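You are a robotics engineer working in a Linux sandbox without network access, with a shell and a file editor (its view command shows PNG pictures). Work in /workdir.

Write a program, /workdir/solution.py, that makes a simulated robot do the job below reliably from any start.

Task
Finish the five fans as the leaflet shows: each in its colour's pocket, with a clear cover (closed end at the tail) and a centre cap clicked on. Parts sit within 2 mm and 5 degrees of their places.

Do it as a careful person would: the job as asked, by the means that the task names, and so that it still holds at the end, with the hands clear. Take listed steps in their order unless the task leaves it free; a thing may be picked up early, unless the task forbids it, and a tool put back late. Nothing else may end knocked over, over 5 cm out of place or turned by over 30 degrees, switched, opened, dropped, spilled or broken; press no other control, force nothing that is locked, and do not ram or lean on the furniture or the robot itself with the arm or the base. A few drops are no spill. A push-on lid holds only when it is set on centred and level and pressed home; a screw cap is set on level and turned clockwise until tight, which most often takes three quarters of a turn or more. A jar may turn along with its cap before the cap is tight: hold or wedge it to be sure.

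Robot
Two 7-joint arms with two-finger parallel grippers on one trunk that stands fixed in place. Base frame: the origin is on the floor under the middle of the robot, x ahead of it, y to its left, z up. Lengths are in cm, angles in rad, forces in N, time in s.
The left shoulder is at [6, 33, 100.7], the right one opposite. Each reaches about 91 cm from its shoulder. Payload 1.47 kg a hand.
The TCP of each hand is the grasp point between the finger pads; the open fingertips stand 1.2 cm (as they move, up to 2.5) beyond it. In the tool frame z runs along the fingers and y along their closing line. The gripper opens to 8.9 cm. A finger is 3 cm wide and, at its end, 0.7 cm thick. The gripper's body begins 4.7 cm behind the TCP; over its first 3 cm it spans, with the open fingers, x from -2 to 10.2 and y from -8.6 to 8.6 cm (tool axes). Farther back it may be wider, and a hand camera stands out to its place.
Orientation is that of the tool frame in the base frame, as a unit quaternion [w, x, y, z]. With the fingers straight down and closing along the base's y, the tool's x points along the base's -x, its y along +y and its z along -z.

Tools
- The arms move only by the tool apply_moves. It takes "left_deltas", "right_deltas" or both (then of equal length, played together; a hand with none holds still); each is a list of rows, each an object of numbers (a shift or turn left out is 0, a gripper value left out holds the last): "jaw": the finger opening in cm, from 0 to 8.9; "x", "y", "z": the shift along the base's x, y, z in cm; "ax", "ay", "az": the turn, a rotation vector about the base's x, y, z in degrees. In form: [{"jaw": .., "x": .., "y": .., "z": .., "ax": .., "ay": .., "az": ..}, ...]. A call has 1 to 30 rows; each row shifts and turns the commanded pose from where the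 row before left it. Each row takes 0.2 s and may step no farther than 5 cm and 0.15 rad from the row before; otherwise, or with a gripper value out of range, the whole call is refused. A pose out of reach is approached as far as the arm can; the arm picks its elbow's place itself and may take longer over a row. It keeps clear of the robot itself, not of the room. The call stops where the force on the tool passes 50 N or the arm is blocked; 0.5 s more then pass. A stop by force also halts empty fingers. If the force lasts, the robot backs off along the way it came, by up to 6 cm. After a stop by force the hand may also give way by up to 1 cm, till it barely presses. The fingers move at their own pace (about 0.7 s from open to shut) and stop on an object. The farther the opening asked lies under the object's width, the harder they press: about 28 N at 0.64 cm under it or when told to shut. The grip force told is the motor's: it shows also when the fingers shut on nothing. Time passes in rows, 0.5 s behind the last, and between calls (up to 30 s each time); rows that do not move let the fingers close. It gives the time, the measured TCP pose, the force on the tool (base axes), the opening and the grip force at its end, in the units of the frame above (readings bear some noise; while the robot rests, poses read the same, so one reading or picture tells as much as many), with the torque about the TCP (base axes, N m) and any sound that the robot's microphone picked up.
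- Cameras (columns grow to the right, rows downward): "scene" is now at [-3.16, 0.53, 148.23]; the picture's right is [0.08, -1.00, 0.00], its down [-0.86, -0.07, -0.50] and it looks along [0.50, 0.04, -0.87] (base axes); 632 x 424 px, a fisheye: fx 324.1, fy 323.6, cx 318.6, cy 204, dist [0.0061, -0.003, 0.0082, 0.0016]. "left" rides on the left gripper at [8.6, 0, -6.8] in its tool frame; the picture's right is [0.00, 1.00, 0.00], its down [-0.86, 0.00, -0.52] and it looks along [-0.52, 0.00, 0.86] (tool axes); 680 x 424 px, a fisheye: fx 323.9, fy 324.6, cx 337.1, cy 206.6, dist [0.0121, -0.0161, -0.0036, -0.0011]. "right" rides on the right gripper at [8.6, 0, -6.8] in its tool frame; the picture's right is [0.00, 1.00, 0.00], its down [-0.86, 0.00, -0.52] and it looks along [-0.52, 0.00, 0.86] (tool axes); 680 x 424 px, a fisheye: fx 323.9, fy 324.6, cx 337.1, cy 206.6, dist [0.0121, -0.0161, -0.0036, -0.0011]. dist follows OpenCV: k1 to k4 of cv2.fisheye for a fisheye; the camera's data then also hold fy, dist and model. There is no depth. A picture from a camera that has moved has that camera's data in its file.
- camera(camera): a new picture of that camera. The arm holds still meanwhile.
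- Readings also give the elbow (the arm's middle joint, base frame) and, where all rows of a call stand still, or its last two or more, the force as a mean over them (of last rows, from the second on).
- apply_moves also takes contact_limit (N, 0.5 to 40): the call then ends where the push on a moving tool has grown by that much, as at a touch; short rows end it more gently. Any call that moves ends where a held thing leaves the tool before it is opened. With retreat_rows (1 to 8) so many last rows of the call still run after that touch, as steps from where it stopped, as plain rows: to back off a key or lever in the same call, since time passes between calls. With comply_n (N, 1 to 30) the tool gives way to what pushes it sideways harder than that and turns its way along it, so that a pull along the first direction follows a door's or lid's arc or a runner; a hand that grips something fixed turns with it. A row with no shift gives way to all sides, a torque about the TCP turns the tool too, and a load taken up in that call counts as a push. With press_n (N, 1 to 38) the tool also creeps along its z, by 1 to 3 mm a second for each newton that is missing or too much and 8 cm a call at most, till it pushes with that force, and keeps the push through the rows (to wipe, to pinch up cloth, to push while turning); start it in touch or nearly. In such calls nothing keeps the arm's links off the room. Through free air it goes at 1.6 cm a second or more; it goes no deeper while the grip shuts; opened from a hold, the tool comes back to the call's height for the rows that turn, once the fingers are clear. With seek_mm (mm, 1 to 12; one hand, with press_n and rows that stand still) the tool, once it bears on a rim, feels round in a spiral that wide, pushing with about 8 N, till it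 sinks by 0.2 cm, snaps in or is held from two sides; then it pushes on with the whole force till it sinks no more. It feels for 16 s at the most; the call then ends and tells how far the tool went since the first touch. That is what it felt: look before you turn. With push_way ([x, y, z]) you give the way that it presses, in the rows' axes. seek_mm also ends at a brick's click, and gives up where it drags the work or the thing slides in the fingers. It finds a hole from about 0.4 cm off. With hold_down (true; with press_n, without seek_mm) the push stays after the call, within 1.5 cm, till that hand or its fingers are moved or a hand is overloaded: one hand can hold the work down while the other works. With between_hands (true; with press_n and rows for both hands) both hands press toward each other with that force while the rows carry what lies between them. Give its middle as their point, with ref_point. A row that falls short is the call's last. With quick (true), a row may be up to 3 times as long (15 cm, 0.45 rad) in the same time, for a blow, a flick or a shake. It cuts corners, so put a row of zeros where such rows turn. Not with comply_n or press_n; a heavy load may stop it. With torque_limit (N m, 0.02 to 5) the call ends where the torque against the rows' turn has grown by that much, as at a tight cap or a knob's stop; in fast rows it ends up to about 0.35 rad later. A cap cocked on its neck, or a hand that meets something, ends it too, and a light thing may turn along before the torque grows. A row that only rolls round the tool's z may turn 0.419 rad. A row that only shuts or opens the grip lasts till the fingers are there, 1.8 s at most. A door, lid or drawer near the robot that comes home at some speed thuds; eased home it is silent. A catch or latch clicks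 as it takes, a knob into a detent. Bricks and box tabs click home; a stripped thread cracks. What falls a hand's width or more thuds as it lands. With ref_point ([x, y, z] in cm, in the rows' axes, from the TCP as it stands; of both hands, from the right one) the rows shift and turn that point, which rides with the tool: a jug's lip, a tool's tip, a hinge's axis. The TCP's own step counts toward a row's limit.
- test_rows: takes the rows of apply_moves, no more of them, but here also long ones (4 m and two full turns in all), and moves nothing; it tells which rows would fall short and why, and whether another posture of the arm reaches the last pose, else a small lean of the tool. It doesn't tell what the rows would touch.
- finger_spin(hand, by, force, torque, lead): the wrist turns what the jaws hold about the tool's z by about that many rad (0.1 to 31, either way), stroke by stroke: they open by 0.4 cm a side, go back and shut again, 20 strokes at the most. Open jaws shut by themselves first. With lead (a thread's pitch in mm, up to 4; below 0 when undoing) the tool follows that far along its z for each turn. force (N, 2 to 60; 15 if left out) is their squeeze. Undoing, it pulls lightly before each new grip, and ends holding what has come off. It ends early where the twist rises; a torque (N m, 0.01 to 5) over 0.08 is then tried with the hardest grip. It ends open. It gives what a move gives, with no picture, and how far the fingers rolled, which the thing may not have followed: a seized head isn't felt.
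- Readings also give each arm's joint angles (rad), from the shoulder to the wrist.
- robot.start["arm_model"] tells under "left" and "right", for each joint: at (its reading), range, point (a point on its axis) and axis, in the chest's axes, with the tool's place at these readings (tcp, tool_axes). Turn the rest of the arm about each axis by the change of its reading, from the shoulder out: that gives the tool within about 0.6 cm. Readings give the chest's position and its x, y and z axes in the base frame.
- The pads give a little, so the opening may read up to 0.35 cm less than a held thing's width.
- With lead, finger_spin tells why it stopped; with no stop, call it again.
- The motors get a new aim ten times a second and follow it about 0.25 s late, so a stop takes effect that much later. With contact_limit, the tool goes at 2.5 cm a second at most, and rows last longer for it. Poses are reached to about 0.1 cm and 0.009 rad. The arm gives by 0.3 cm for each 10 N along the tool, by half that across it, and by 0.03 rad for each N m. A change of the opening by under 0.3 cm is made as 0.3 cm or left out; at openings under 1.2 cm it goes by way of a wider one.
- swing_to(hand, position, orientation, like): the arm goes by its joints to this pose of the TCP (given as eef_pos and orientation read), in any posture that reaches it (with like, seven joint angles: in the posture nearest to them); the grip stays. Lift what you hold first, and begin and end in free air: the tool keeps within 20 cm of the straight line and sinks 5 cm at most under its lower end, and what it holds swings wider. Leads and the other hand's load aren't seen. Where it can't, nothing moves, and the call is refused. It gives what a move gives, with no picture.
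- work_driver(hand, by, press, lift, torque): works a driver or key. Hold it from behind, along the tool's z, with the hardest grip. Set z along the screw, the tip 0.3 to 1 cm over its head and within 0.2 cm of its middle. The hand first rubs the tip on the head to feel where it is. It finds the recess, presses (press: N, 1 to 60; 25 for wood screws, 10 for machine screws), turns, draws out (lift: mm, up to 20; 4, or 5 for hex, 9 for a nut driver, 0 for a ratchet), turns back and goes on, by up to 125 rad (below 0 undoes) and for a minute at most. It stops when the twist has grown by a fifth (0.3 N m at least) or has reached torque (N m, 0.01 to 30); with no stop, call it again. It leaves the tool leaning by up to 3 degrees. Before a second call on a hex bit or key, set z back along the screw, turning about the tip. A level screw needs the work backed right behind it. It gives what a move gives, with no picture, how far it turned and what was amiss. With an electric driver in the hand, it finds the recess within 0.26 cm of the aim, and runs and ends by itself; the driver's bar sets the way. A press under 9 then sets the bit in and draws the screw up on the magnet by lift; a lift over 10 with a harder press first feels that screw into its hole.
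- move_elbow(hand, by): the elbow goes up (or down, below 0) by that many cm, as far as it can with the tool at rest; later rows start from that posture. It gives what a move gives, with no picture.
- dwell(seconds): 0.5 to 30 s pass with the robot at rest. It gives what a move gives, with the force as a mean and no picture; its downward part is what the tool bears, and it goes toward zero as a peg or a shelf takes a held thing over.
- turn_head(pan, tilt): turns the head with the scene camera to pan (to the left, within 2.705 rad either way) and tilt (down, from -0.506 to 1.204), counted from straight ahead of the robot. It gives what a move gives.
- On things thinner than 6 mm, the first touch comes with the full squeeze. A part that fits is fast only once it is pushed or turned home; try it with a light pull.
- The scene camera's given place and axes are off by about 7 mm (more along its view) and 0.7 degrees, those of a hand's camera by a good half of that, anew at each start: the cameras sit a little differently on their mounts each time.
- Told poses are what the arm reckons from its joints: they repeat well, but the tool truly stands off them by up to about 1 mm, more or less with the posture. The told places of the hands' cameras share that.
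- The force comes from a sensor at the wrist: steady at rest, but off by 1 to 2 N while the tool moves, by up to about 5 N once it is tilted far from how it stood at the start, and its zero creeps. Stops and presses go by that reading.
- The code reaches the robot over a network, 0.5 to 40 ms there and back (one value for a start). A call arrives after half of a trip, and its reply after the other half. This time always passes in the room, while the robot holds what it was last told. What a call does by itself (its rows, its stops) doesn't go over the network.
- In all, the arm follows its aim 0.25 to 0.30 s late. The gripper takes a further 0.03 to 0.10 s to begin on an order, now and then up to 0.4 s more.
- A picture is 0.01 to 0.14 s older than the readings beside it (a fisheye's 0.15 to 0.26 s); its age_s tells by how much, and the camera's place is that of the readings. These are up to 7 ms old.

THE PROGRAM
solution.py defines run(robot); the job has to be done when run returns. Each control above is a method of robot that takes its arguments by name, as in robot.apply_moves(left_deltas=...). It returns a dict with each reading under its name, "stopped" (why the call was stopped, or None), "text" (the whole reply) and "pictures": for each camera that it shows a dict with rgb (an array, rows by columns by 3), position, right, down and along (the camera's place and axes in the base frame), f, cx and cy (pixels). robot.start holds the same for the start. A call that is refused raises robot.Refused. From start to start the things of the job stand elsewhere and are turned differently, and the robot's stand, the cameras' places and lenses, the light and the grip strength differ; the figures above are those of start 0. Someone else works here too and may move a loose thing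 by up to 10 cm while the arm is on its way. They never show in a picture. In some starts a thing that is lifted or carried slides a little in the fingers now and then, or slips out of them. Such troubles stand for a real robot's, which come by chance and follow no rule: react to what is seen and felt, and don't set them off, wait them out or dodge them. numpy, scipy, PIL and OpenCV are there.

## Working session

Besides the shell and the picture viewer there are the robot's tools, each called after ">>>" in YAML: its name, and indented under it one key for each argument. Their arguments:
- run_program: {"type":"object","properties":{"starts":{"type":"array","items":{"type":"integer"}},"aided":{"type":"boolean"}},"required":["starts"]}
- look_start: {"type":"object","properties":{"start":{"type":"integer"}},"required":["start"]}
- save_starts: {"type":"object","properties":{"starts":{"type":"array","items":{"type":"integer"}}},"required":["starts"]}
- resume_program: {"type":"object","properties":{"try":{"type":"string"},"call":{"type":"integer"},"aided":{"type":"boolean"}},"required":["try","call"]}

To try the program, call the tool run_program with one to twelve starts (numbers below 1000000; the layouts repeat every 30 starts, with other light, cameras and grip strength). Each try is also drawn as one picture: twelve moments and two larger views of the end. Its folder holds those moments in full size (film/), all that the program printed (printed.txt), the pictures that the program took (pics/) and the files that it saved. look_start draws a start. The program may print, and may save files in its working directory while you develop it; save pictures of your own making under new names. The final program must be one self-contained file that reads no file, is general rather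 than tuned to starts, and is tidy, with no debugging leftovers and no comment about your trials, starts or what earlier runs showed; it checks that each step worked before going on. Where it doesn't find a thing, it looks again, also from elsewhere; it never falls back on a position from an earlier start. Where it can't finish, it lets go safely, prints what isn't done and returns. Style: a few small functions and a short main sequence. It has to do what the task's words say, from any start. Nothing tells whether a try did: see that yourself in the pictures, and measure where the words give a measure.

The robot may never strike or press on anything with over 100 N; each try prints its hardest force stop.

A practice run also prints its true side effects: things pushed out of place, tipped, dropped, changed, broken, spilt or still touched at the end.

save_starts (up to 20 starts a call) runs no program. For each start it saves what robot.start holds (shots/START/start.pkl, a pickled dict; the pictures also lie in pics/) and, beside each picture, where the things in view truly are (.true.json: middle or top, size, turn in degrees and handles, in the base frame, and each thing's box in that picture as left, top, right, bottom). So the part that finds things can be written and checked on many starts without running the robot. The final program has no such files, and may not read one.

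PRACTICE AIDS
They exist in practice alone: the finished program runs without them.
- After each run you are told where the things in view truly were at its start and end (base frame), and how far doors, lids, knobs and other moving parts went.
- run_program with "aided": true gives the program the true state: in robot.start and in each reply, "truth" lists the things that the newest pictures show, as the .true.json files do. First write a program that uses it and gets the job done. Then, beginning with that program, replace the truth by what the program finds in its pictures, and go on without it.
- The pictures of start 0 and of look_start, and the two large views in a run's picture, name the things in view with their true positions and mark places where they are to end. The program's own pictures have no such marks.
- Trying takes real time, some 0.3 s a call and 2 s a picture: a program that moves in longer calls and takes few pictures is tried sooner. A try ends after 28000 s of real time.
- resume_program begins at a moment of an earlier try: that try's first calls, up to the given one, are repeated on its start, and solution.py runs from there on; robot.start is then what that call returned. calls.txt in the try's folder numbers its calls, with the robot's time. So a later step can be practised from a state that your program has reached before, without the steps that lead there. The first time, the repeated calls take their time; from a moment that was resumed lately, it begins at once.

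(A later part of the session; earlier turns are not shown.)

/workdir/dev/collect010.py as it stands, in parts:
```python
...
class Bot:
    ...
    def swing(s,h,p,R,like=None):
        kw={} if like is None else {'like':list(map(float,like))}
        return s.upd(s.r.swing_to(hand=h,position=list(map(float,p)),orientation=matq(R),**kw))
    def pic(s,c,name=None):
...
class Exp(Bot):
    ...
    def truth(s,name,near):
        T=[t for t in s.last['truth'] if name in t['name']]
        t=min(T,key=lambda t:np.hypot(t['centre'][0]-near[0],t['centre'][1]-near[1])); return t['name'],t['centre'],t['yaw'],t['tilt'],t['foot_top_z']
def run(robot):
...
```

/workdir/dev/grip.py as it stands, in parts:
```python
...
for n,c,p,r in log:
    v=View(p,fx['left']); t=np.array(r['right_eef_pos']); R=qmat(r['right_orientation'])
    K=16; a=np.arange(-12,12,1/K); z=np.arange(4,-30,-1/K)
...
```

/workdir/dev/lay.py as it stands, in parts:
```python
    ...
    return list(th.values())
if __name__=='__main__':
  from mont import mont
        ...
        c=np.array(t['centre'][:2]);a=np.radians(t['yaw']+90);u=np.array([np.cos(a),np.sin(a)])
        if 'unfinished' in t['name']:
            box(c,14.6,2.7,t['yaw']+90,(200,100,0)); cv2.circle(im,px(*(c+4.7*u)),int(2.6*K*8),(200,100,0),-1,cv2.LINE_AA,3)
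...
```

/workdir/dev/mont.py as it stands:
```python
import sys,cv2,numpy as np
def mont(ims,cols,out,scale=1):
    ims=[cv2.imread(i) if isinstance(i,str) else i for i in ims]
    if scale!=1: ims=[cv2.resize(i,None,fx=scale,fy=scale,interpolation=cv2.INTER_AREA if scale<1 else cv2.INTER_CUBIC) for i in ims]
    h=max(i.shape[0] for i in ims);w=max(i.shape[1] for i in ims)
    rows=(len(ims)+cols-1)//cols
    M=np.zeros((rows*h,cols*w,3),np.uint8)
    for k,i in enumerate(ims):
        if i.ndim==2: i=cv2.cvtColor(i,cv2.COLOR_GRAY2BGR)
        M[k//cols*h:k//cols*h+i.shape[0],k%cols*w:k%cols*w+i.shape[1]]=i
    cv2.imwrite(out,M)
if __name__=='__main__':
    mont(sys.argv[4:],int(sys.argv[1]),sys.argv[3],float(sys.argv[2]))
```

```bash
mkdir -p /workdir/src && cd /workdir && cat > src/a_geo.py <<'E'
"""Finish five hand fans: seat each in its colour's pocket, then click on its cover and its cap.

Poses are 4 x 4 matrices in the base frame; lengths are in cm, angles in degrees. A part's own frame
lies on its underside: a fan's under the head with x from tail to head, a cover's in the middle with
x toward the open end. The fixture's frame lies on the plate, under the middle pocket's head.
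"""
from dataclasses import dataclass
from functools import lru_cache
from itertools import product

import cv2
import numpy as np
from numpy.linalg import inv, norm
from scipy.ndimage import gaussian_filter, gaussian_filter1d, maximum_filter
from scipy.spatial.transform import Rotation


class Setback(Exception):
    """A step did not go as planned."""


# ---------------------------------------------------------------- geometry

def frame_of(rotation, position):
    return np.block([[rotation, np.reshape(position, (3, 1))], [np.array([0.0, 0.0, 0.0, 1.0])]])


def pose(x=0.0, y=0.0, z=0.0, yaw=0.0, pitch=0.0, roll=0.0):
    frame = np.eye(4)
    frame[:3, :3] = Rotation.from_euler("ZYX", [yaw, pitch, roll], degrees=True).as_matrix()
    frame[:3, 3] = x, y, z
    return frame


def offset(origin, frame):
    """The x, y, z, yaw, pitch and roll of a frame as seen from another."""
    local = inv(origin) @ frame
    return np.r_[local[:3, 3], Rotation.from_matrix(local[:3, :3]).as_euler("ZYX", degrees=True)]


def apply(frame, points):
    return points @ np.swapaxes(frame[..., :3, :3], -1, -2) + frame[..., None, :3, 3]


def bearing(vector):
    return np.degrees(np.arctan2(vector[1], vector[0]))


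def apart(a, b):
    return norm(a[:2, 3] - b[:2, 3])


def line(start, end, z, step=0.6):
    """Edge pieces, each a pair of close points; seen from above the bright side is on their left."""
    start, end = np.r_[start, z], np.r_[end, z]
    count = max(1, round(norm(end - start) / step))
    return start + (end - start) * ((np.arange(count)[:, None] + [0.5, 0.51]) / count)[..., None]


def arc(radius, z, start=0, end=360, count=24):
    angle = np.radians(start + (end - start) * (np.arange(count)[:, None] + [0.5, 0.51]) / count)
    return np.stack([radius * np.cos(angle), radius * np.sin(angle), np.full_like(angle, z)], -1)


def box(x0, x1, y0, y1, z, step=0.6):
    """A rectangle's edges; z is one height, or those of the sides at y0, x1, y1 and x0."""
    corners = [(x0, y0), (x1, y0), (x1, y1), (x0, y1), (x0, y0)]
    return np.vstack([line(a, b, h, step) for a, b, h in zip(corners, corners[1:], np.broadcast_to(z, 4))])


def slab(x0, x1, y0, y1, z):
    return np.array([(x0, y0, z), (x1, y0, z), (x1, y1, z), (x0, y1, z)])


# ---------------------------------------------------------------- the things of the job

TABLE = 74.0
PLATE = TABLE + 1.0
POCKETS = [pose(y=7.5 * n) for n in (2, 1, 0, -1, -2)]
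GUIDE_BLOCKS = [(-11.4, -10.0, 1.59, 2.1), (-11.4, -10.0, -2.1, -1.59), (-12.69, -12.25, -1.0, 1.0)]
GUIDE_ARCS = [np.vstack([arc(3.1, 0.875, a - 20, a + 20, 4), arc(2.635, 0.875, a + 20, a - 20, 4)])
              for a in (0, 110, -110)]
POCKET_EDGES = np.vstack([box(-15.3, -13.2, -2.8, 2.8, 0.0), *GUIDE_ARCS,
                          *(box(*block, 0.875) for block in GUIDE_BLOCKS)])
FAN_EDGES = np.vstack([arc(2.57, 6.05, -120, 120), arc(2.11, 6.05, 360, 0), arc(1.145, 6.2, count=16),
                       box(-11.97, -3.0, -1.35, 1.35, 3.3)[np.r_[0:15, 19:38]]])
HANDLE_INSIDE = box(-11.82, -3.0, -1.19, 1.19, 3.3)[np.r_[0:15, 19:38], ::-1]


def cover_edges(eye):
    """A wall that faces the eye shows down to its foot; the open end has no wall."""
    heights = [0.0 if eye[1] < -1.6 else 0.85, 1.15, 0.0 if eye[1] > 1.6 else 0.85, 0.0 if eye[0] < -4.8 else 1.15]
    sides = box(-4.5, 4.5, -1.58, 1.58, heights)[np.r_[0:15, 20:35]]
    ends = box(-4.8, 4.8, -1.1, 1.1, heights, 0.3)[np.r_[32:39, 71:78]]
    return np.vstack([sides, ends])


def tray_edges(eye):
    facing = [eye[1] < -9.2, eye[0] > 15.5, eye[1] > 9.2, eye[0] < -15.5]
    return box(-15.5, 15.5, -9.2, 9.2, np.where(facing, 0.0, 0.9), 1.0)[:, ::-1]


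def leaflet_edges(_):
    sides = [line((-9.65 + 0.364 * z, y), (-9.286 + 0.364 * z, y), z + 0.5) for z in range(0, 8) for y in (-21, 21)]
    return np.vstack([line((-9.65, 21), (-9.65, -21), 0.0, 1.5)] + sides)


@dataclass(eq=False)
class Kind:
    name: str
    edges: object                   # its visible edges, given the eye's place in its own frame
    tops: list                      # its solid shape, as flat polygons
    tint: tuple = (0.3, 0.4, 0.3)   # the mix of red, green and blue in which it stands out
    seat: np.ndarray = None         # its finished place in a fan's frame


FIXTURE = Kind("fixture", lambda _: np.vstack([apply(pocket, POCKET_EDGES) for pocket in POCKETS]),
               [slab(-15.6, 4.0, -19.3, 19.3, 0.0)]
               + [apply(pocket, top) for pocket in POCKETS
                  for top in [slab(*block, 0.9) for block in GUIDE_BLOCKS] + [a[:, 0] for a in GUIDE_ARCS]])
TRAY = Kind("tray", tray_edges,
            [slab(-15.5, 15.5, -9.2, 9.2, 0.4)] + [slab(s * 15.2, s * 15.5, -9.2, 9.2, 0.9) for s in (-1, 1)]
            + [slab(-15.5, 15.5, s * 8.9, s * 9.2, 0.9) for s in (-1, 1)], tint=(-1.0, 1.0, 0.3))
LEAFLET = Kind("leaflet", leaflet_edges,
               [slab(-9.65 + 0.364 * z, 9.65 - 0.364 * z, -21, 21, z + 1.0) for z in range(0, 26)])
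FAN = Kind("fan", lambda _: np.vstack([FAN_EDGES, HANDLE_INSIDE]),
           [arc(2.6, 6.1)[:, 0], arc(0.7, 6.8)[:, 0], slab(-12.0, 0.0, -1.35, 1.35, 3.3)], seat=pose())
COVER = Kind("cover", cover_edges, [slab(-4.8, 4.8, -1.6, 1.6, 1.2)], seat=pose(x=-7.4, z=2.5))
CAP = Kind("cap", lambda _: arc(1.145, 0.85), [arc(1.2, 0.9)[:, 0]], tint=(1.0, 0.0, 0.0), seat=pose(z=6.2))


# ---------------------------------------------------------------- the hand's shape, in the tool frame

TIP = 2.55      # how far the gripping fingertips stand beyond the TCP
DOWNWARD = pose(roll=180)
CAMERA = pose(8.6, 0.0, -6.8)


def fingers(jaw):
    """The corners of the tip, the shaft and the linkage of both fingers."""
    tip, inner = np.interp(jaw, [0.0, 3.2, 5.2, 7.0, 8.9], [2.5, TIP, 2.3, 1.9, 1.3]), jaw / 2
    across = np.linspace(-1.5, 1.5, 7)
    parts = [list(product(across, (inner, inner + 0.7), (tip, tip - 1.1))),
             list(product(across, (inner, inner + 1.3), (tip - 1.1, tip - 2.6, tip - 4.2))),
             list(product((-1.5, 1.5), (inner, inner + 1.3), (tip - 4.2, tip - 6.0)))
             + list(product((-0.7, 0.7), [5.3 + 0.39 * jaw], [-3.7 - 0.3 * jaw, -7.0]))]
    return [np.array(part) * (1, side, 1) for part in parts for side in (1, -1)]


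def hand_points(jaw):
    """Points on the fingers, the gripper's body, the camera and the wrist."""
    body = [product((-2.4, 0, 2.4), np.linspace(-5.2, 5.2, 7), (-4.5, -7.5)),
            product((-3.8, 0, 3.8), (-4.8, 0, 4.8), (-11, -15, -19, -23, -27)),
            product((7.3, 9.0, 10.8), (-1.6, 0, 1.6), (-6.5, -8.5)),
            product([-5.7], (-2, 0, 2), (-8.2, -12)),
            product((-9, -13), (-6, 0, 6), (-20, -25, -30))]
    return np.vstack(fingers(jaw) + [list(points) for points in body])
E
cat > src/b_vision.py <<'E'


# ---------------------------------------------------------------- vision

class View:
    """A fisheye picture and its camera; what the fingers hide is masked out."""

    def __init__(self, picture, mount=np.eye(4), tool=None, jaw=0.0):
        axes = np.transpose([picture["right"], picture["down"], picture["along"]])
        self.told = frame_of(Rotation.from_matrix(axes).as_matrix(), picture["position"])
        self.frame = self.told @ mount
        self.rgb = np.float32(picture["rgb"])
        self.focal, self.centre = np.array([picture["f"], picture["fy"]]), np.array([picture["cx"], picture["cy"]])
        self.lens = [*picture["dist"][::-1], 1.0]
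        self.free = np.zeros(self.rgb.shape[:2], np.float32)
        cv2.circle(self.free, np.int32(self.centre).tolist(), 315, 1, -1)
        if tool is not None:
            self.free[385:] = 0
            for corners in fingers(jaw):
                cv2.fillConvexPoly(self.free, cv2.convexHull(np.int32(self.project(apply(tool, corners)))), 0)
        self.free = cv2.erode(self.free, np.ones((9, 9)), borderValue=0)

    def pixels(self, local):
        radius = norm(local[..., :2], axis=-1, keepdims=True) + 1e-9
        angle = np.minimum(np.arctan2(radius, local[..., 2:]), 1.3)
        return local[..., :2] / radius * angle * np.polyval(self.lens, angle ** 2) * self.focal + self.centre

    def project(self, points):
        return self.pixels(apply(inv(self.frame), points))

    def eye(self, frame):
        return (inv(frame) @ self.frame)[:3, 3]


def sample(image, pixels):
    return cv2.remap(image, np.float32(pixels), None, cv2.INTER_CUBIC)


def find_edges(view, grey, pieces, reach):
    """Look to both sides of each edge piece (camera frame) for the true edge, within reach pixels."""
    ends = view.pixels(pieces)
    along = (ends[:, 1] - ends[:, 0]) / (norm(ends[:, 1] - ends[:, 0], axis=1, keepdims=True) + 1e-12)
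    outward = along[:, ::-1] * (-1, 1)
    steps = np.arange(-reach - 1.5, reach + 1.6, 0.25)
    across = ends[:, :1] + steps[:, None] * outward[:, None]
    profile = np.mean([sample(grey, across + side * along[:, None]) for side in (-1, 0, 1)], 0)
    fall = -4 * gaussian_filter1d(profile, 2.5, order=1, mode="nearest")
    peak = 6 + np.argmax((fall * np.exp(-0.5 * (steps / reach) ** 2))[:, 6:-6], 1)
    rows = np.arange(len(peak))
    for _ in range(4):
        peak = np.clip(peak + np.sign(fall[rows, peak + 1] - fall[rows, peak - 1]).astype(int), 1, len(steps) - 2)
    before, top, after = (fall[rows, peak + k] for k in (-1, 0, 1))
    shift = steps[peak] + 0.25 * np.clip(0.5 * (before - after) / np.minimum(before - 2 * top + after, -1e-6), -1, 1)
    visible = sample(view.free, ends[:, :1])[:, 0] > 0.5
    found = visible & (top > 0.025 * (np.abs(profile[rows, peak]) + 30)) & (np.abs(shift) < reach)
    return ends[:, 0] + shift[:, None] * outward, outward, found, visible


def align(views, kind, placed, spread, reaches):
    """Find the parameters for which a thing's edges match the pictures.

    placed(parameters) gives the thing's pose in each camera's frame; spread says how far each
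    parameter may be from zero. Returns the parameters and the share of visible edges that match.
    """
    spread = np.array(spread, float)
    guess, greys = np.zeros(len(spread)), [view.rgb @ np.float32(kind.tint) for view in views]
    for reach in reaches:
        frames = placed(guess)
        shapes = [kind.edges(inv(frame)[:3, 3]) for frame in frames]
        edges = [find_edges(*seen, apply(frame, shape), reach) for *seen, frame, shape in zip(views, greys, frames, shapes)]
        target, outward, found, visible = (np.concatenate(column) for column in zip(*edges))

        def misses(parameters):
            at = [view.pixels(apply(frame, shape[:, 0])) for view, frame, shape in zip(views, placed(parameters), shapes)]
            return np.sum((np.vstack(at) - target) * outward, 1)[found]

        miss = misses(guess)
        slope = np.transpose([misses(guess + 1e-3 * step) - miss for step in np.diag(spread)]) / 1e-3
        change = np.zeros(len(spread))
        for scale in np.geomspace(reach, max(0.4, reach / 5), 6):
            weighted = slope.T / (1 + ((miss + slope @ change) / scale) ** 2) / max(1.0, scale) ** 2
            change = -np.linalg.solve(weighted @ slope + np.eye(len(spread)), weighted @ miss + guess / spread)
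        guess = guess + change * spread
    return guess, np.sum(np.abs(miss + slope @ change) < 1.0) / max(visible.sum(), 0.25 * len(shapes[0]))


LYING = (1.0, 1.0, 0.3, 8.0, 0.3, 0.3)
PROPPED = (1.0, 1.0, 0.5, 8.0, 6.0, 6.0)


def fit(views, kind, guess, spread=LYING, reaches=(8, 5, 3, 2, 2)):
    """Refine a thing's pose from pictures; returns the pose and how well it matches, from 0 to 1."""
    seen_from = [inv(view.frame) @ guess for view in views]
    change, match = align(views, kind, lambda p: seen_from @ pose(*p), spread, reaches)
    return guess @ pose(*change), match


def slopes(views, kind, grid):
    """The direction of rising brightness at each point of a level grid, averaged over the views."""
    total, count = 0.0, 0.01
    for view in views:
        pixels = view.project(grid)
        grey = np.log(np.maximum(sample(cv2.blur(view.rgb @ np.float32(kind.tint), (2, 2)), pixels + 0.5), 0) + 20)
        free = cv2.erode(np.float32(sample(view.free, pixels) > 0.5), np.ones((3, 3)))
        rise = np.array([gaussian_filter(grey, 0.8, order) for order in ((1, 0), (0, 1))])
        total, count = total + free * rise / (norm(rise, axis=0) + 0.06), count + free
    return np.float32(total / np.maximum(count, 1.0))


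def sweep(views, kind, area, z, yaws, cell=0.25):
    """Likely poses of a thing that lies at height z within area (x0, x1, y0, y1), the best first."""
    shape = FAN_EDGES if kind is FAN else kind.edges((0.0, 0.0, 100.0))
    rim = int(norm(shape[:, 0, :2], axis=1).max() / cell) + 2
    xs, ys = (np.arange(low - rim * cell, high + rim * cell, cell) for low, high in (area[:2], area[2:]))
    heights = np.round(shape[:, 0, 2] * 2) / 2
    maps = {h: slopes(views, kind, np.stack(np.meshgrid(xs, ys, z + h, indexing="ij"), -1)[:, :, 0]) for h in set(heights)}
    best, best_yaw = np.zeros((2, len(xs) - 2 * rim, len(ys) - 2 * rim), np.float32)
    for yaw in yaws:
        score = np.zeros_like(best)
        for (start, end), h in zip(apply(pose(yaw=yaw), shape), heights):
            (i, j), (dx, dy) = np.int32(np.round(start[:2] / cell)) + rim, (end - start)[:2] / norm(end - start)
            rise = maps[h][:, i:i + best.shape[0], j:j + best.shape[1]]
            score += float(dx) * rise[1] - float(dy) * rise[0]
        best_yaw[score > best] = yaw
        best = np.maximum(best, score)
    peaks = np.argwhere((best == maximum_filter(best, 9)) & (best > 0.2 * len(shape)))
    peaks = sorted(peaks.tolist(), key=lambda peak: -best[tuple(peak)])
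    return [pose(xs[i + rim], ys[j + rim], z, best_yaw[i, j]) for i, j in peaks]


def colour(views, points):
    """The hue of the surface at these points, as log ratios of red and blue to green."""
    shades = []
    for view in views:
        pixels = view.project(points)[None]
        shades += list(sample(view.rgb, pixels)[sample(view.free, pixels) > 0.5])
    shades = np.log(np.maximum(shades, 1.0))
    return np.median(shades[:, [0, 2]] - shades[:, [1]], 0)
E
cat > dev/vis.py <<'E'
import sys,pickle,time,glob
sys.path.insert(0,'/workdir/dev')
exec(open('/workdir/src/a_geo.py').read()+open('/workdir/src/b_vision.py').read())
from mont import mont
np.set_printoptions(precision=2,suppress=True,linewidth=170)
def toolof(r,h):
    q=r[h+'_orientation']; return frame_of(Rotation.from_quat(q,scalar_first=True).as_matrix(),r[h+'_eef_pos'])
def mk(l,mount=np.eye(4)):
    n,c,p,r=l
    return View(p) if c=='scene' else View(p,mount,toolof(r,c),r[c+'_width'])
def draw(v,things,s=1.5,mask=True):
    im=v.rgb[:,:,::-1].copy()
    if mask: im[v.free<.5]=im[v.free<.5]*.7+(40,0,40)
    im=cv2.resize(np.uint8(im.clip(0,255)),None,fx=s,fy=s,interpolation=cv2.INTER_CUBIC)
    for k,T in things:
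        for p in v.project(apply(T,k.edges(v.eye(T))[:,0])):
            if abs(p).max()<2000: cv2.circle(im,tuple(np.int32(((p+.5)*s-.5)*16)),12,(0,0,255),-1,cv2.LINE_AA,4)
    return im
def truth(log):
    T={}
    for l in log:
        for t in l[3].get('truth',[]): T[(t['name'],tuple(t['centre']))]=t
    return list(T.values())
E
cat > dev/t1.py <<'E'
exec(open('dev/vis.py').read())
for f in sorted(glob.glob('runs/010_*/log.pkl')):
    log=pickle.load(open(f,'rb')); t0=time.time()
    sv=mk(log[0]); c=sweep([sv],FIXTURE,(45,90,-30,30),PLATE,np.arange(-15,15.1,1.5),.3)
    F,m=fit([sv],FIXTURE,c[0],(1,1,.1,2,.1,.1),(3,2,2))
    print(f[5:17],len(c),offset(np.eye(4),F),round(m,2),round(time.time()-t0,1))
    for h in('left','right'):
        V=[mk(l) for l in log if l[1]==h and l[0]=='cal']
        for sub in (V,V[:3]):
            t0=time.time()
            G=sweep(sub[:1],FIXTURE,np.repeat(F[:2,3],2)+[-4,4,-4,4],PLATE,bearing(F[:,0])+np.arange(-3,3.1,1))[0]
            p,m=align(sub,FIXTURE,lambda p:[inv(v.told@pose(*p[:6]))@G@pose(*p[6:]) for v in sub],[.5]*3+[.5]*3+[1,1,.03,2,.02,.02],(14,10,6,4,3,2,1.5,1.5))
            print('   ',h,len(sub),p[:6],offset(np.eye(4),G@pose(*p[6:])),round(m,2),round(time.time()-t0,1))
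    Fh=G@pose(*p[6:])
    print('    ',[(t['name'][-7:],(np.array(t['centre'][:2])-Fh[:2,3]).round(1).tolist(),t['yaw']) for t in truth(log) if 'tray' in t['name'] or 'leaflet' in t['name']])
E
python3 dev/t1.py
```

```text
010_start1/l 10 [63.23 11.66 75.07  0.01 -0.    0.01] 0.93 0.3
    left 6 [-0.24  0.    0.16 -0.14  0.   -0.07] [63.35 11.98 75.06  0.1   0.   -0.01] 0.93 0.2
    left 3 [-0.22 -0.03  0.18 -0.28  0.03 -0.06] [63.38 11.95 75.02  0.25  0.   -0.  ] 0.92 0.1Traceback (most recent call last):
  File "/workdir/dev/t1.py", line 11, in <module>
    G=sweep(sub[:1],FIXTURE,np.repeat(F[:2,3],2)+[-4,4,-4,4],PLATE,bearing(F[:,0])+np.arange(-3,3.1,1))[0]
      ~~~~~~~~~~~~~~~~~~~~~~~~~~~~~~~~~~~~~~~~~~~~~~~~~~~~~~~~~~~~~~~~~~~~~~~~~~~~~~~~~~~~~~~~~~~~~~~~~^^^
IndexError: list index out of range
```

```bash
cd /workdir && cat > dev/t2.py <<'E'
exec(open('dev/vis.py').read())
log=pickle.load(open('runs/010_start1/log.pkl','rb'))
F=pose(63.35,11.98,75,.1)
v=mk(log[3]); xs=np.arange(40,75,.25); ys=np.arange(-15,40,.25)
g=np.stack(np.meshgrid(xs,ys,75.,indexing='ij'),-1)[:,:,0]
s=slopes([v],FIXTURE,g); im=np.uint8(np.dstack([s[0]*127+128,s[1]*127+128,norm(s,axis=0)*255]))[::-1,::-1]
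l2=pickle.load(open('runs/007_start0/log.pkl','rb'))
mont([draw(v,[(FIXTURE,F)],1),cv2.resize(im,None,fx=3,fy=3),draw(mk(l2[17]),[],1),draw(mk(l2[7]),[],1)],2,'v/a.png')
E
python3 dev/t2.py
```

```text
(no output)
```

View /workdir/v/a.png

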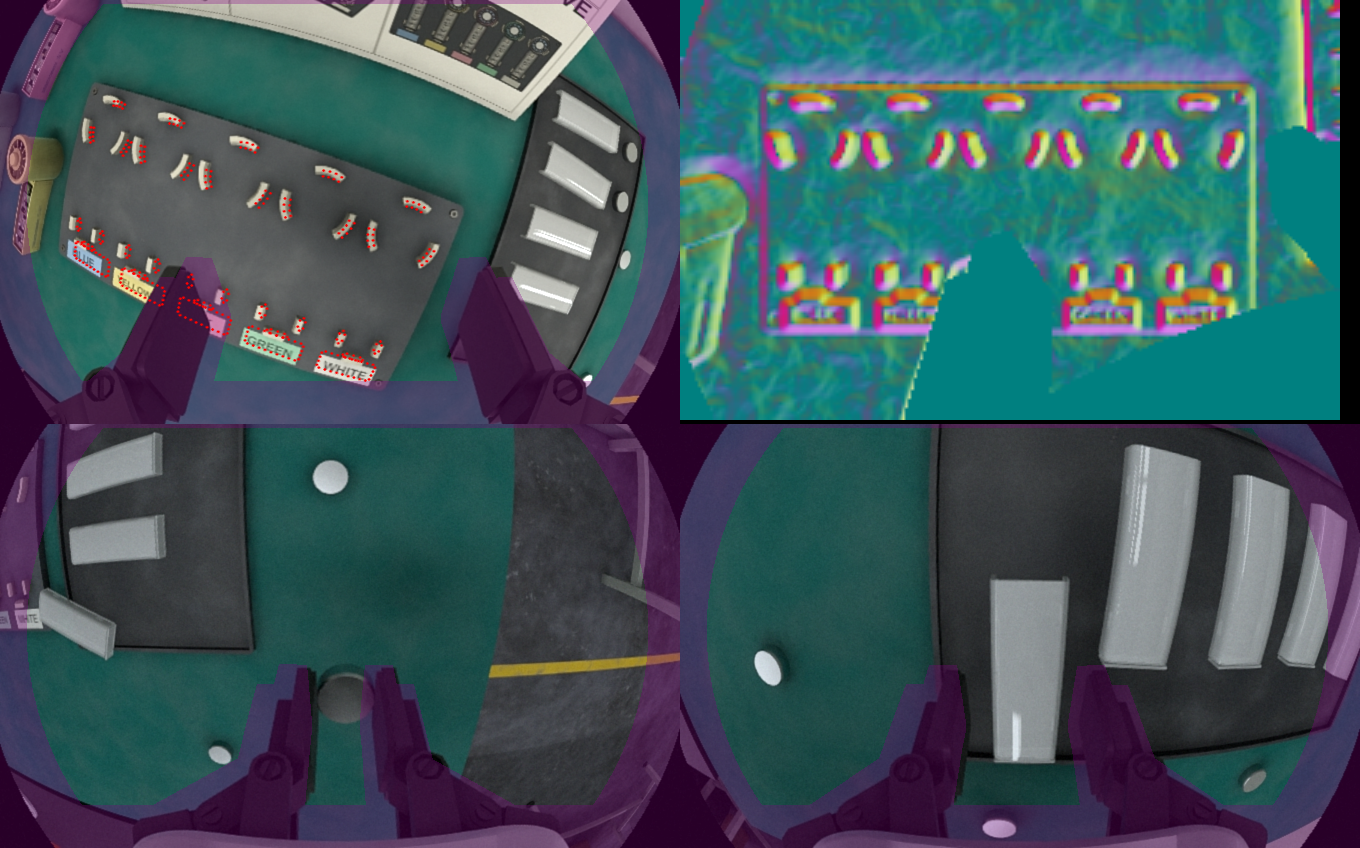

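```bash
cd /workdir && sed -i 's/(best > 0.2 \* len(shape))/(best > 0.1 * len(shape))/' src/b_vision.py && sed -i 's/np.arange(-3,3.1,1))\[0\]/np.arange(-3,3.1,1),.4)[0]/' dev/t1.py && python3 dev/t1.py
```

```text
010_start1/l 36 [63.23 11.66 75.07  0.01 -0.    0.01] 0.93 0.3
    left 6 [-0.24  0.    0.16 -0.14  0.   -0.07] [63.35 11.98 75.06  0.1   0.   -0.01] 0.93 0.2
    left 3 [-0.22 -0.03  0.18 -0.28  0.03 -0.06] [63.38 11.95 75.02  0.25  0.   -0.  ] 0.92 0.1
    right 5 [ 0.16  0.26  1.28 -0.05 -0.08  0.  ] [63.32 11.95 75.02  0.07 -0.   -0.  ] 0.91 0.2
    right 3 [ 0.18  0.26  1.29 -0.14 -0.07  0.01] [63.32 11.93 75.01  0.17 -0.   -0.  ] 0.9 0.1
     [('ts tray', [5.4, -33.1], -88.0), ('leaflet', [22.7, -0.6], -89.0)]
010_start12/ 31 [68.96  2.51 75.03  0.37 -0.01 -0.  ] 0.89 0.3
    left 6 [-0.12 -0.33 -0.34 -0.49  0.71 -0.02] [68.34  1.99 75.13  0.02  0.01 -0.  ] 0.95 0.2
    left 3 [-0.13 -0.38 -0.27 -0.34  0.71 -0.07] [68.31  1.98 75.04 -0.11  0.   -0.  ] 0.96 0.1
    right 5 [ 0.42  0.18 -0.47 -0.16  0.02 -0.17] [68.35  2.05 75.01 -0.02 -0.   -0.  ] 0.94 0.2
    right 3 [ 0.46  0.21 -0.44 -0.31  0.02 -0.1 ] [68.35  2.05 75.    0.14 -0.    0.  ] 0.94 0.1
     [('ts tray', [-2.1, -32.2], -90.0), ('leaflet', [22.3, -0.0], -90.0)]
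010_start15/ 29 [69.44  1.7  75.04  0.07 -0.   -0.  ] 0.9 0.3
    left 6 [ 0.05 -0.24 -0.47  0.07 -0.02 -0.01] [68.41  2.01 75.16  0.    0.01  0.  ] 0.96 0.2
    left 3 [ 0.01 -0.33 -0.37  0.23  0.03 -0.09] [68.41  2.   75.06 -0.13  0.   -0.  ] 0.96 0.1
    right 5 [-0.19 -0.02  0.05  0.36  0.41 -0.2 ] [68.39  1.98 74.98 -0.14 -0.   -0.01] 0.95 0.2
    right 3 [-0.12  0.05  0.06 -0.25  0.49 -0.15] [68.31  1.97 74.99  0.5  -0.    0.  ] 0.96 0.1
     [('ts tray', [-2.0, -32.2], -90.0), ('leaflet', [22.4, 0.0], -90.0)]
010_start17/ 36 [69.39 -1.47 74.98 -0.05 -0.02  0.01] 0.95 0.3
    left 5 [ 0.06  0.16  0.69 -0.36  0.15  0.29] [68.34 -2.96 75.    0.01 -0.    0.01] 0.96 0.2
    left 3 [ 0.06  0.17  0.71 -0.32  0.12  0.28] [68.32 -2.95 74.98 -0.03 -0.    0.  ] 0.97 0.1
    right 6 [ 0.1  -0.05 -0.28 -0.47 -0.39  0.01] [68.35 -3.04 74.99 -0.15 -0.   -0.  ] 0.93 0.2
    right 3 [ 0.08 -0.04 -0.29 -0.46 -0.35  0.04] [68.35 -3.04 75.   -0.14  0.   -0.  ] 0.94 0.1
     [('ts tray', [-2.1, -32.2], -90.0), ('leaflet', [22.3, 0.0], -90.0)]
010_start26/ 37 [64.15 -8.62 75.05  0.16 -0.   -0.02] 0.98 0.3
    left 6 [ 0.37  0.17 -0.94  0.31 -0.14 -0.53] [63.23 -7.88 75.03  0.11  0.01 -0.01] 0.95 0.2
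    left 3 [ 0.41  0.12 -0.95 -0.02 -0.09 -0.58] [63.27 -7.9  75.02  0.46  0.   -0.  ] 0.96 0.1
    right 6 [-0.44 -0.15  0.27 -0.47  0.04 -0.39] [63.37 -8.06 74.98 -0.13  0.    0.  ] 0.96 0.2
    right 3 [-0.45 -0.13  0.27 -0.35  0.03 -0.32] [63.39 -8.07 74.99 -0.23 -0.   -0.  ] 0.96 0.1
     [('ts tray', [-2.1, -32.1], -90.0), ('leaflet', [22.3, 0.1], -90.0)]
010_start28/ 38 [67.42  1.58 74.98 -1.33 -0.01  0.  ] 0.94 0.3
    left 6 [-0.37  0.02 -0.13 -0.11  0.38 -0.05] [68.32  2.06 75.06  0.08  0.    0.  ] 0.96 0.2
    left 3 [-0.36  0.03 -0.08  0.1   0.32 -0.03] [68.28  2.06 75.01 -0.14  0.    0.  ] 0.97 0.1
    right 5 [ 0.76  0.3  -0.15  0.32  0.28  0.18] [68.3   2.01 74.99 -0.06  0.   -0.  ] 0.94 0.2
    right 3 [ 0.78  0.32 -0.14  0.22  0.3   0.25] [68.3   2.01 74.99  0.06 -0.   -0.  ] 0.95 0.1
     [('ts tray', [-2.0, -32.2], -90.0), ('leaflet', [23.7, 0.2], -90.0)]
010_start3/l 41 [67.95  1.19 74.93 -0.45 -0.01 -0.  ] 0.86 0.3
    left 6 [0.08 0.13 1.43 0.1  0.05 0.05] [68.37  2.02 75.06  0.03  0.01  0.  ] 0.95 0.2
    left 3 [ 0.06  0.17  1.49  0.39 -0.    0.12] [68.33  2.01 75.01 -0.27  0.    0.  ] 0.96 0.1
    right 6 [ 0.02  0.39 -0.11  0.08  0.34  0.26] [68.23  2.02 74.95  0.06 -0.   -0.  ] 0.96 0.2
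    right 3 [ 0.02  0.39 -0.14  0.28  0.28  0.28] [68.26  2.02 74.99 -0.14 -0.   -0.  ] 0.96 0.1
     [('ts tray', [-2.0, -32.2], -90.0), ('leaflet', [22.4, -0.0], -90.0)]
010_start7/l 37 [68.53  1.36 74.99 -1.56 -0.01  0.  ] 0.94 0.3
    left 6 [-0.21 -0.08  0.2  -0.34 -0.29 -0.33] [68.37  1.86 75.14  0.06  0.01 -0.01] 0.96 0.2
    left 3 [-0.24 -0.14  0.27  0.   -0.3  -0.44] [68.31  1.86 75.05 -0.27  0.01 -0.  ] 0.95 0.1
    right 5 [ 0.05  0.56 -0.7   0.02 -0.36  0.25] [68.28  1.96 74.97 -0.16  0.   -0.  ] 0.95 0.2
    right 3 [ 0.03  0.61 -0.68  0.09 -0.31  0.4 ] [68.3   1.95 74.96 -0.22 -0.   -0.  ] 0.96 0.1
     [('ts tray', [-2.0, -32.2], -90.0), ('leaflet', [22.4, 0.0], -90.0)]
010_start8/l 39 [64.76 -8.2  75.01  0.27 -0.01 -0.01] 0.96 0.3
    left 6 [ 0.52  0.3  -0.1  -0.19  0.28 -0.3 ] [63.35 -7.93 75.08  0.03  0.01 -0.01] 0.95 0.2
    left 3 [ 0.51  0.24 -0.1  -0.2   0.34 -0.42] [63.34 -7.94 75.06  0.07  0.01 -0.  ] 0.95 0.1
    right 6 [ 0.11  0.07  0.71  0.03 -0.16 -0.  ] [63.42 -7.93 75.01  0.07 -0.01 -0.  ] 0.95 0.2
    right 3 [ 0.12  0.09  0.71 -0.13 -0.12  0.  ] [63.4  -7.93 75.01  0.24 -0.   -0.  ] 0.95 0.1
     [('ts tray', [-2.1, -32.3], -90.0), ('leaflet', [22.4, -0.3], -91.0)]
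```

```bash
cd /workdir && cat > dev/t3.py <<'E'
exec(open('dev/vis.py').read())
def calib(log):
    sv=mk(log[0]); F=sweep([sv],FIXTURE,(45,90,-30,30),PLATE,np.arange(-15,15.1,1.5),.3)[0]; M={}
    for h in('left','right'):
        V=[mk(l) for l in log if l[1]==h and l[0]=='cal']
        G=sweep(V[:1],FIXTURE,np.repeat(F[:2,3],2)+[-4,4,-4,4],PLATE,bearing(F[:,0])+np.arange(-3,3.1,1),.4)[0]
        p,m=align(V,FIXTURE,lambda p:[inv(v.told@pose(*p[:6]))@G@pose(*p[6:]) for v in V],[.5]*3+[.5]*3+[1,1,.03,2,.02,.02],(14,10,6,4,3,2,1.5,1.5))
        M[h]=pose(*p[:6])
    return G@pose(*p[6:]),M
def tpose(t):
    k=FAN if 'unfinished' in t['name'] else COVER if 'cover' in t['name'] else CAP if 'cap' in t['name'] else TRAY if 'tray' in t['name'] else LEAFLET if 'finishing' in t['name'] else None
    T=pose(t['centre'][0],t['centre'][1],t['foot_top_z'][0],t['yaw']+90)
    return k,(T@pose(4.7) if k is FAN else T)
if __name__=='__main__':
  for f in sorted(glob.glob('runs/010_*/log.pkl'))[int(sys.argv[1]):int(sys.argv[2])]:
    log=pickle.load(open(f,'rb')); F,M=calib(log); x,y=F[:2,3]; print(f)
    TT=[tpose(t) for t in truth(log)]
    V={h:[mk(l,M[h]) for l in log if l[1]==h] for h in M}
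    for k,h,area,yaws,z in[(TRAY,'right',(x-15,x+15,y-45,y-25),np.arange(-15,15.1,1.5),74),(LEAFLET,'right',(x+15,x+30,y-8,y+8),np.arange(-9,9.1,1),74),
        (FAN,'left',(30,100,y+10,y+58),np.arange(0,360,4),74),(COVER,'right',(28,98,y-60,y-10),np.arange(0,180,6),74.2),(CAP,'right',(28,98,y-60,y-10),[0],74.2)]:
        t0=time.time(); vs=V[h] if k is not LEAFLET else V['left']+V['right']
        C=sweep(vs,k,area,z,yaws); out=[]; t1=time.time()
        for c in C[:(1 if k in(TRAY,LEAFLET) else 9)]:
            R=[fit(vs,k,c@pose(yaw=a)) for a in((0,180) if k is COVER else (0,))]; T,m=max(R,key=lambda r:r[1])
            tt=min([t for kk,t in TT if kk is k],key=lambda t:apart(t,T)); e=offset(tt,T)
            out.append('%.2f%s%s'%(m,'/%.2f'%min(r[1] for r in R) if k is COVER else '', ' (%.1f %.1f %.1f %.0f)'%tuple(e[:4]*[1,1,1,k is not CAP]) if apart(tt,T)<1.5 else ' x'))
        print(' ',k.name,len(C),'%.1f %.1fs'%(t1-t0,time.time()-t1),' | '.join(out))
E
python3 dev/t3.py 0 4
```

```text
runs/010_start1/log.pkl
  tray 16 0.1 0.0s 0.93 (0.1 -0.0 0.0 0)
  leaflet 16 1.0 0.1s 0.80 (0.0 0.0 0.5 -0)
  fan 200 0.6 0.4s 0.91 (0.0 -0.0 0.0 -0) | 0.95 (0.1 0.1 0.0 0) | 0.89 (-0.0 -0.0 0.0 0) | 0.79 (0.1 -0.1 0.0 -0) | 0.95 (-0.0 -0.1 -0.0 -0) | 0.22 x | 0.23 x | 0.24 x | 0.20 x
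  cover 226 0.1 0.6s 0.89/0.77 (0.0 -0.0 0.0 0) | 0.78/0.69 (-0.0 0.0 -0.0 0) | 0.96/0.87 (0.1 -0.1 0.1 0) | 0.91/0.82 (0.1 -0.1 0.0 0) | 1.00/0.80 (0.2 -0.1 0.1 0) | 0.52/0.51 x | 0.57/0.51 x | 0.54/0.52 x | 0.35/0.33 x
  cap 226 0.1 0.2s 1.00 (0.0 0.1 0.1 0) | 1.00 (-0.0 -0.0 0.1 -0) | 1.00 (0.0 -0.1 0.1 -0) | 1.00 (0.1 -0.0 0.0 -0) | 1.00 (0.0 -0.1 0.0 -0) | 0.58 x | 0.60 x | 0.21 x | 0.35 x
runs/010_start12/log.pkl
  tray 21 0.1 0.0s 1.00 (0.0 0.0 -0.0 -0)
  leaflet 14 0.9 0.1s 0.81 (0.1 -0.9 0.5 -0)
  fan 206 0.6 0.4s 0.93 (-0.1 0.1 0.0 0) | 0.89 (-0.0 0.1 0.1 0) | 0.93 (0.1 -0.1 0.1 0) | 0.95 (0.0 -0.0 0.1 0) | 0.95 (-0.0 -0.1 0.1 -0) | 0.21 x | 0.19 x | 0.32 x | 0.20 x
  cover 219 0.1 0.5s 0.74/0.63 (0.0 -0.0 -0.0 0) | 0.88/0.77 (0.0 -0.1 0.0 0) | 0.84/0.72 (0.0 -0.0 -0.0 0) | 0.69/0.60 (0.0 -0.0 -0.0 0) | 0.99/0.87 (0.0 -0.1 -0.0 -0) | 0.47/0.25 x | 0.61/0.49 x | 0.40/0.39 x | 0.44/0.39 x
  cap 220 0.1 0.2s 1.00 (-0.1 0.1 0.1 0) | 1.00 (0.1 0.0 0.1 -0) | 1.00 (-0.0 -0.0 0.1 -0) | 1.00 (-0.0 0.0 0.1 0) | 1.00 (-0.1 0.0 -0.0 -0) | 0.54 x | 0.55 x | 0.33 x | 0.30 x
runs/010_start15/log.pkl
  tray 16 0.1 0.0s 0.99 (0.0 -0.0 -0.0 -0)
  leaflet 17 0.9 0.1s 0.76 (0.1 -1.0 0.5 -0)
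  fan 223 0.6 0.4s 0.93 (0.1 0.1 0.1 1) | 0.66 (0.1 0.1 0.1 -128) | 0.84 (-0.1 -0.1 0.2 0) | 0.90 (0.2 0.0 0.1 0) | 0.89 (-0.0 -0.1 0.2 0) | 0.23 x | 0.25 x | 0.19 x | 0.23 x
  cover 240 0.1 0.6s 0.84/0.76 (-0.0 0.0 -0.1 -0) | 0.88/0.75 (0.0 -0.0 -0.1 -0) | 0.94/0.87 (0.0 -0.0 0.0 -0) | 0.89/0.85 (0.0 0.0 0.0 0) | 0.85/0.81 (0.0 -0.0 0.1 0) | 0.70/0.52 x | 0.47/0.44 x | 0.35/0.30 x | 0.44/0.33 x
  cap 247 0.1 0.2s 1.00 (0.1 0.1 0.2 -0) | 1.00 (-0.1 0.0 0.2 0) | 0.93 (0.0 -0.0 -0.0 0) | 0.89 (0.0 0.0 0.0 0) | 0.93 (-0.0 -0.0 -0.0 0) | 0.53 x | 0.42 x | 0.35 x | 0.32 x
runs/010_start17/log.pkl
  tray 17 0.1 0.0s 0.96 (0.0 -0.0 -0.1 -0)
  leaflet 15 1.0 0.1s 0.83 (0.1 -0.0 0.3 0)
  fan 214 0.6 0.3s 0.91 (0.0 -0.0 0.0 1) | 0.93 (0.1 -0.0 0.0 -0) | 0.94 (0.1 -0.0 -0.0 -0) | 0.89 (-0.1 -0.0 0.0 1) | 0.91 (0.0 0.0 -0.0 0) | 0.20 x | 0.16 x | 0.18 x | 0.23 x
  cover 216 0.1 0.6s 0.77/0.77 (-0.1 -0.0 0.0 -180) | 0.80/0.72 (0.0 0.0 -0.0 -0) | 0.94/0.84 (-0.0 0.0 0.0 -0) | 0.79/0.73 (0.1 0.0 0.1 -1) | 0.99/0.86 (-0.0 -0.0 -0.0 -0) | 0.61/0.47 x | 0.67/0.54 x | 0.38/0.37 x | 0.37/0.36 x
  cap 234 0.1 0.2s 1.00 (-0.0 -0.1 0.0 -0) | 0.98 (-0.0 0.0 -0.0 0) | 1.00 (0.0 -0.0 -0.0 0) | 0.98 (-0.0 0.0 0.0 0) | 0.90 (-0.0 -0.0 0.0 0) | 0.55 x | 0.56 x | 0.31 x | 0.34 x
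```

```bash
cd /workdir && cat > dev/t4.py <<'E'
import sys; sys.argv=['x']; src=open('dev/t3.py').read().split("if __name__")[0]; exec(src)
import matplotlib
E
python3 dev/t4.py 2>&1 | tail -1; cat > dev/t4.py <<'E'
exec(open('dev/t3.py').read().split("if __name__")[0])
rows={k:[] for k in('side','open','closed')}
def gather(vs,T):
    T,m=fit(vs,COVER,T,(1,1,.02,8,.1,.1))
    for v in vs:
        eye=v.eye(T); fr=inv(v.frame)@T; g=v.rgb@np.float32(COVER.tint)
        if norm(eye)>45: continue
        sh=cover_edges(eye); tgt,out,found,vis=find_edges(v,g,apply(fr,sh),4)
        for name,idx,n in(('side',range(0,15),(0,-1,0)),('side',range(15,30),(0,1,0)),('open',range(30,37),(1,0,0)),('closed',range(37,44),(-1,0,0))):
            idx=[i for i in idx if found[i]]; n=np.array(n,float)
            if len(idx)<5: continue
            P=sh[idx,0]; a=v.pixels(apply(fr,P)); b=v.pixels(apply(fr,P+.01*n)); k=((b-a)*out[idx]).sum(1)/.01
            d=np.median(((tgt[idx]-a)*out[idx]).sum(1)/k)
            u=P[0]@n+d; z=P[0,2]; t=(eye@n-u)/(eye[2]-z)
            rows[name].append((np.degrees(np.arctan(t)),u+t*(0.6-z),np.median(k)))
for f in sorted(glob.glob('runs/010_*/log.pkl')):
    log=pickle.load(open(f,'rb')); F,M=calib(log); vs=[mk(l,M['right']) for l in log if l[1]=='right']
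    for k,T in map(tpose,truth(log)):
        if k is COVER: gather(vs,T)
for name,r in rows.items():
    r=np.array(r); print(name)
    for a in range(-70,70,10):
        s=r[(r[:,0]>=a)&(r[:,0]<a+10)]
        if len(s)>2: print('  ang %5.1f n=%3d u@0.6=%.3f sd %.3f px/cm %.1f'%(s[:,0].mean(),len(s),np.median(s[:,1]),1.48*np.median(abs(s[:,1]-np.median(s[:,1]))),np.median(s[:,2])), ' tan %.2f'%np.tan(np.radians(np.median(s[:,0]))))
E
python3 dev/t4.py
```

```text
ModuleNotFoundError: No module named 'matplotlib'
side
  ang -55.4 n=  8 u@0.6=2.170 sd 0.172 px/cm 4.4  tan -1.44
  ang -45.7 n=  7 u@0.6=1.966 sd 0.045 px/cm 6.3  tan -1.03
  ang -34.5 n= 31 u@0.6=1.803 sd 0.052 px/cm 7.0  tan -0.67
  ang -24.8 n= 58 u@0.6=1.709 sd 0.044 px/cm 8.2  tan -0.45
  ang -14.9 n= 64 u@0.6=1.643 sd 0.028 px/cm 9.0  tan -0.26
  ang  -5.5 n= 71 u@0.6=1.604 sd 0.019 px/cm 9.7  tan -0.10
  ang   4.5 n= 80 u@0.6=1.567 sd 0.048 px/cm 9.4  tan 0.08
  ang  14.8 n= 56 u@0.6=1.548 sd 0.110 px/cm 8.8  tan 0.25
  ang  24.5 n= 46 u@0.6=1.820 sd 0.130 px/cm 8.0  tan 0.44
  ang  33.5 n= 12 u@0.6=1.999 sd 0.069 px/cm 7.1  tan 0.65
  ang  46.1 n= 11 u@0.6=2.256 sd 0.105 px/cm 5.6  tan 1.08
  ang  54.2 n=  5 u@0.6=2.455 sd 0.062 px/cm 4.7  tan 1.39
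open
  ang -34.2 n=  3 u@0.6=5.126 sd 0.158 px/cm 7.1  tan -0.65
  ang -25.2 n=  4 u@0.6=5.050 sd 0.042 px/cm 7.5  tan -0.45
  ang -14.5 n= 58 u@0.6=4.914 sd 0.035 px/cm 8.5  tan -0.27
  ang  -4.1 n=  5 u@0.6=4.800 sd 0.010 px/cm 8.9  tan -0.08
  ang   6.5 n=  3 u@0.6=4.715 sd 0.032 px/cm 10.7  tan 0.13
  ang  24.4 n= 26 u@0.6=4.548 sd 0.015 px/cm 11.5  tan 0.45
  ang  34.8 n= 39 u@0.6=4.459 sd 0.027 px/cm 8.1  tan 0.68
  ang  43.4 n= 56 u@0.6=4.376 sd 0.033 px/cm 7.5  tan 0.95
  ang  51.4 n= 19 u@0.6=4.264 sd 0.025 px/cm 6.4  tan 1.24
closed
  ang -60.7 n=  9 u@0.6=5.801 sd 0.030 px/cm 4.0  tan -1.80
  ang -55.8 n= 46 u@0.6=5.594 sd 0.134 px/cm 4.6  tan -1.46
  ang -45.2 n= 57 u@0.6=5.353 sd 0.047 px/cm 5.7  tan -1.01
  ang -36.8 n=  6 u@0.6=5.223 sd 0.057 px/cm 6.7  tan -0.77
  ang -28.5 n=  3 u@0.6=5.106 sd 0.000 px/cm 8.4  tan -0.55
  ang -14.1 n=  3 u@0.6=4.936 sd 0.030 px/cm 8.8  tan -0.25
  ang  -2.4 n= 40 u@0.6=4.848 sd 0.040 px/cm 8.9  tan -0.04
  ang   1.6 n= 25 u@0.6=4.836 sd 0.021 px/cm 8.9  tan 0.01
  ang  14.3 n=  4 u@0.6=4.933 sd 0.039 px/cm 8.6  tan 0.26
  ang  27.0 n=  4 u@0.6=5.102 sd 0.009 px/cm 7.6  tan 0.52
```

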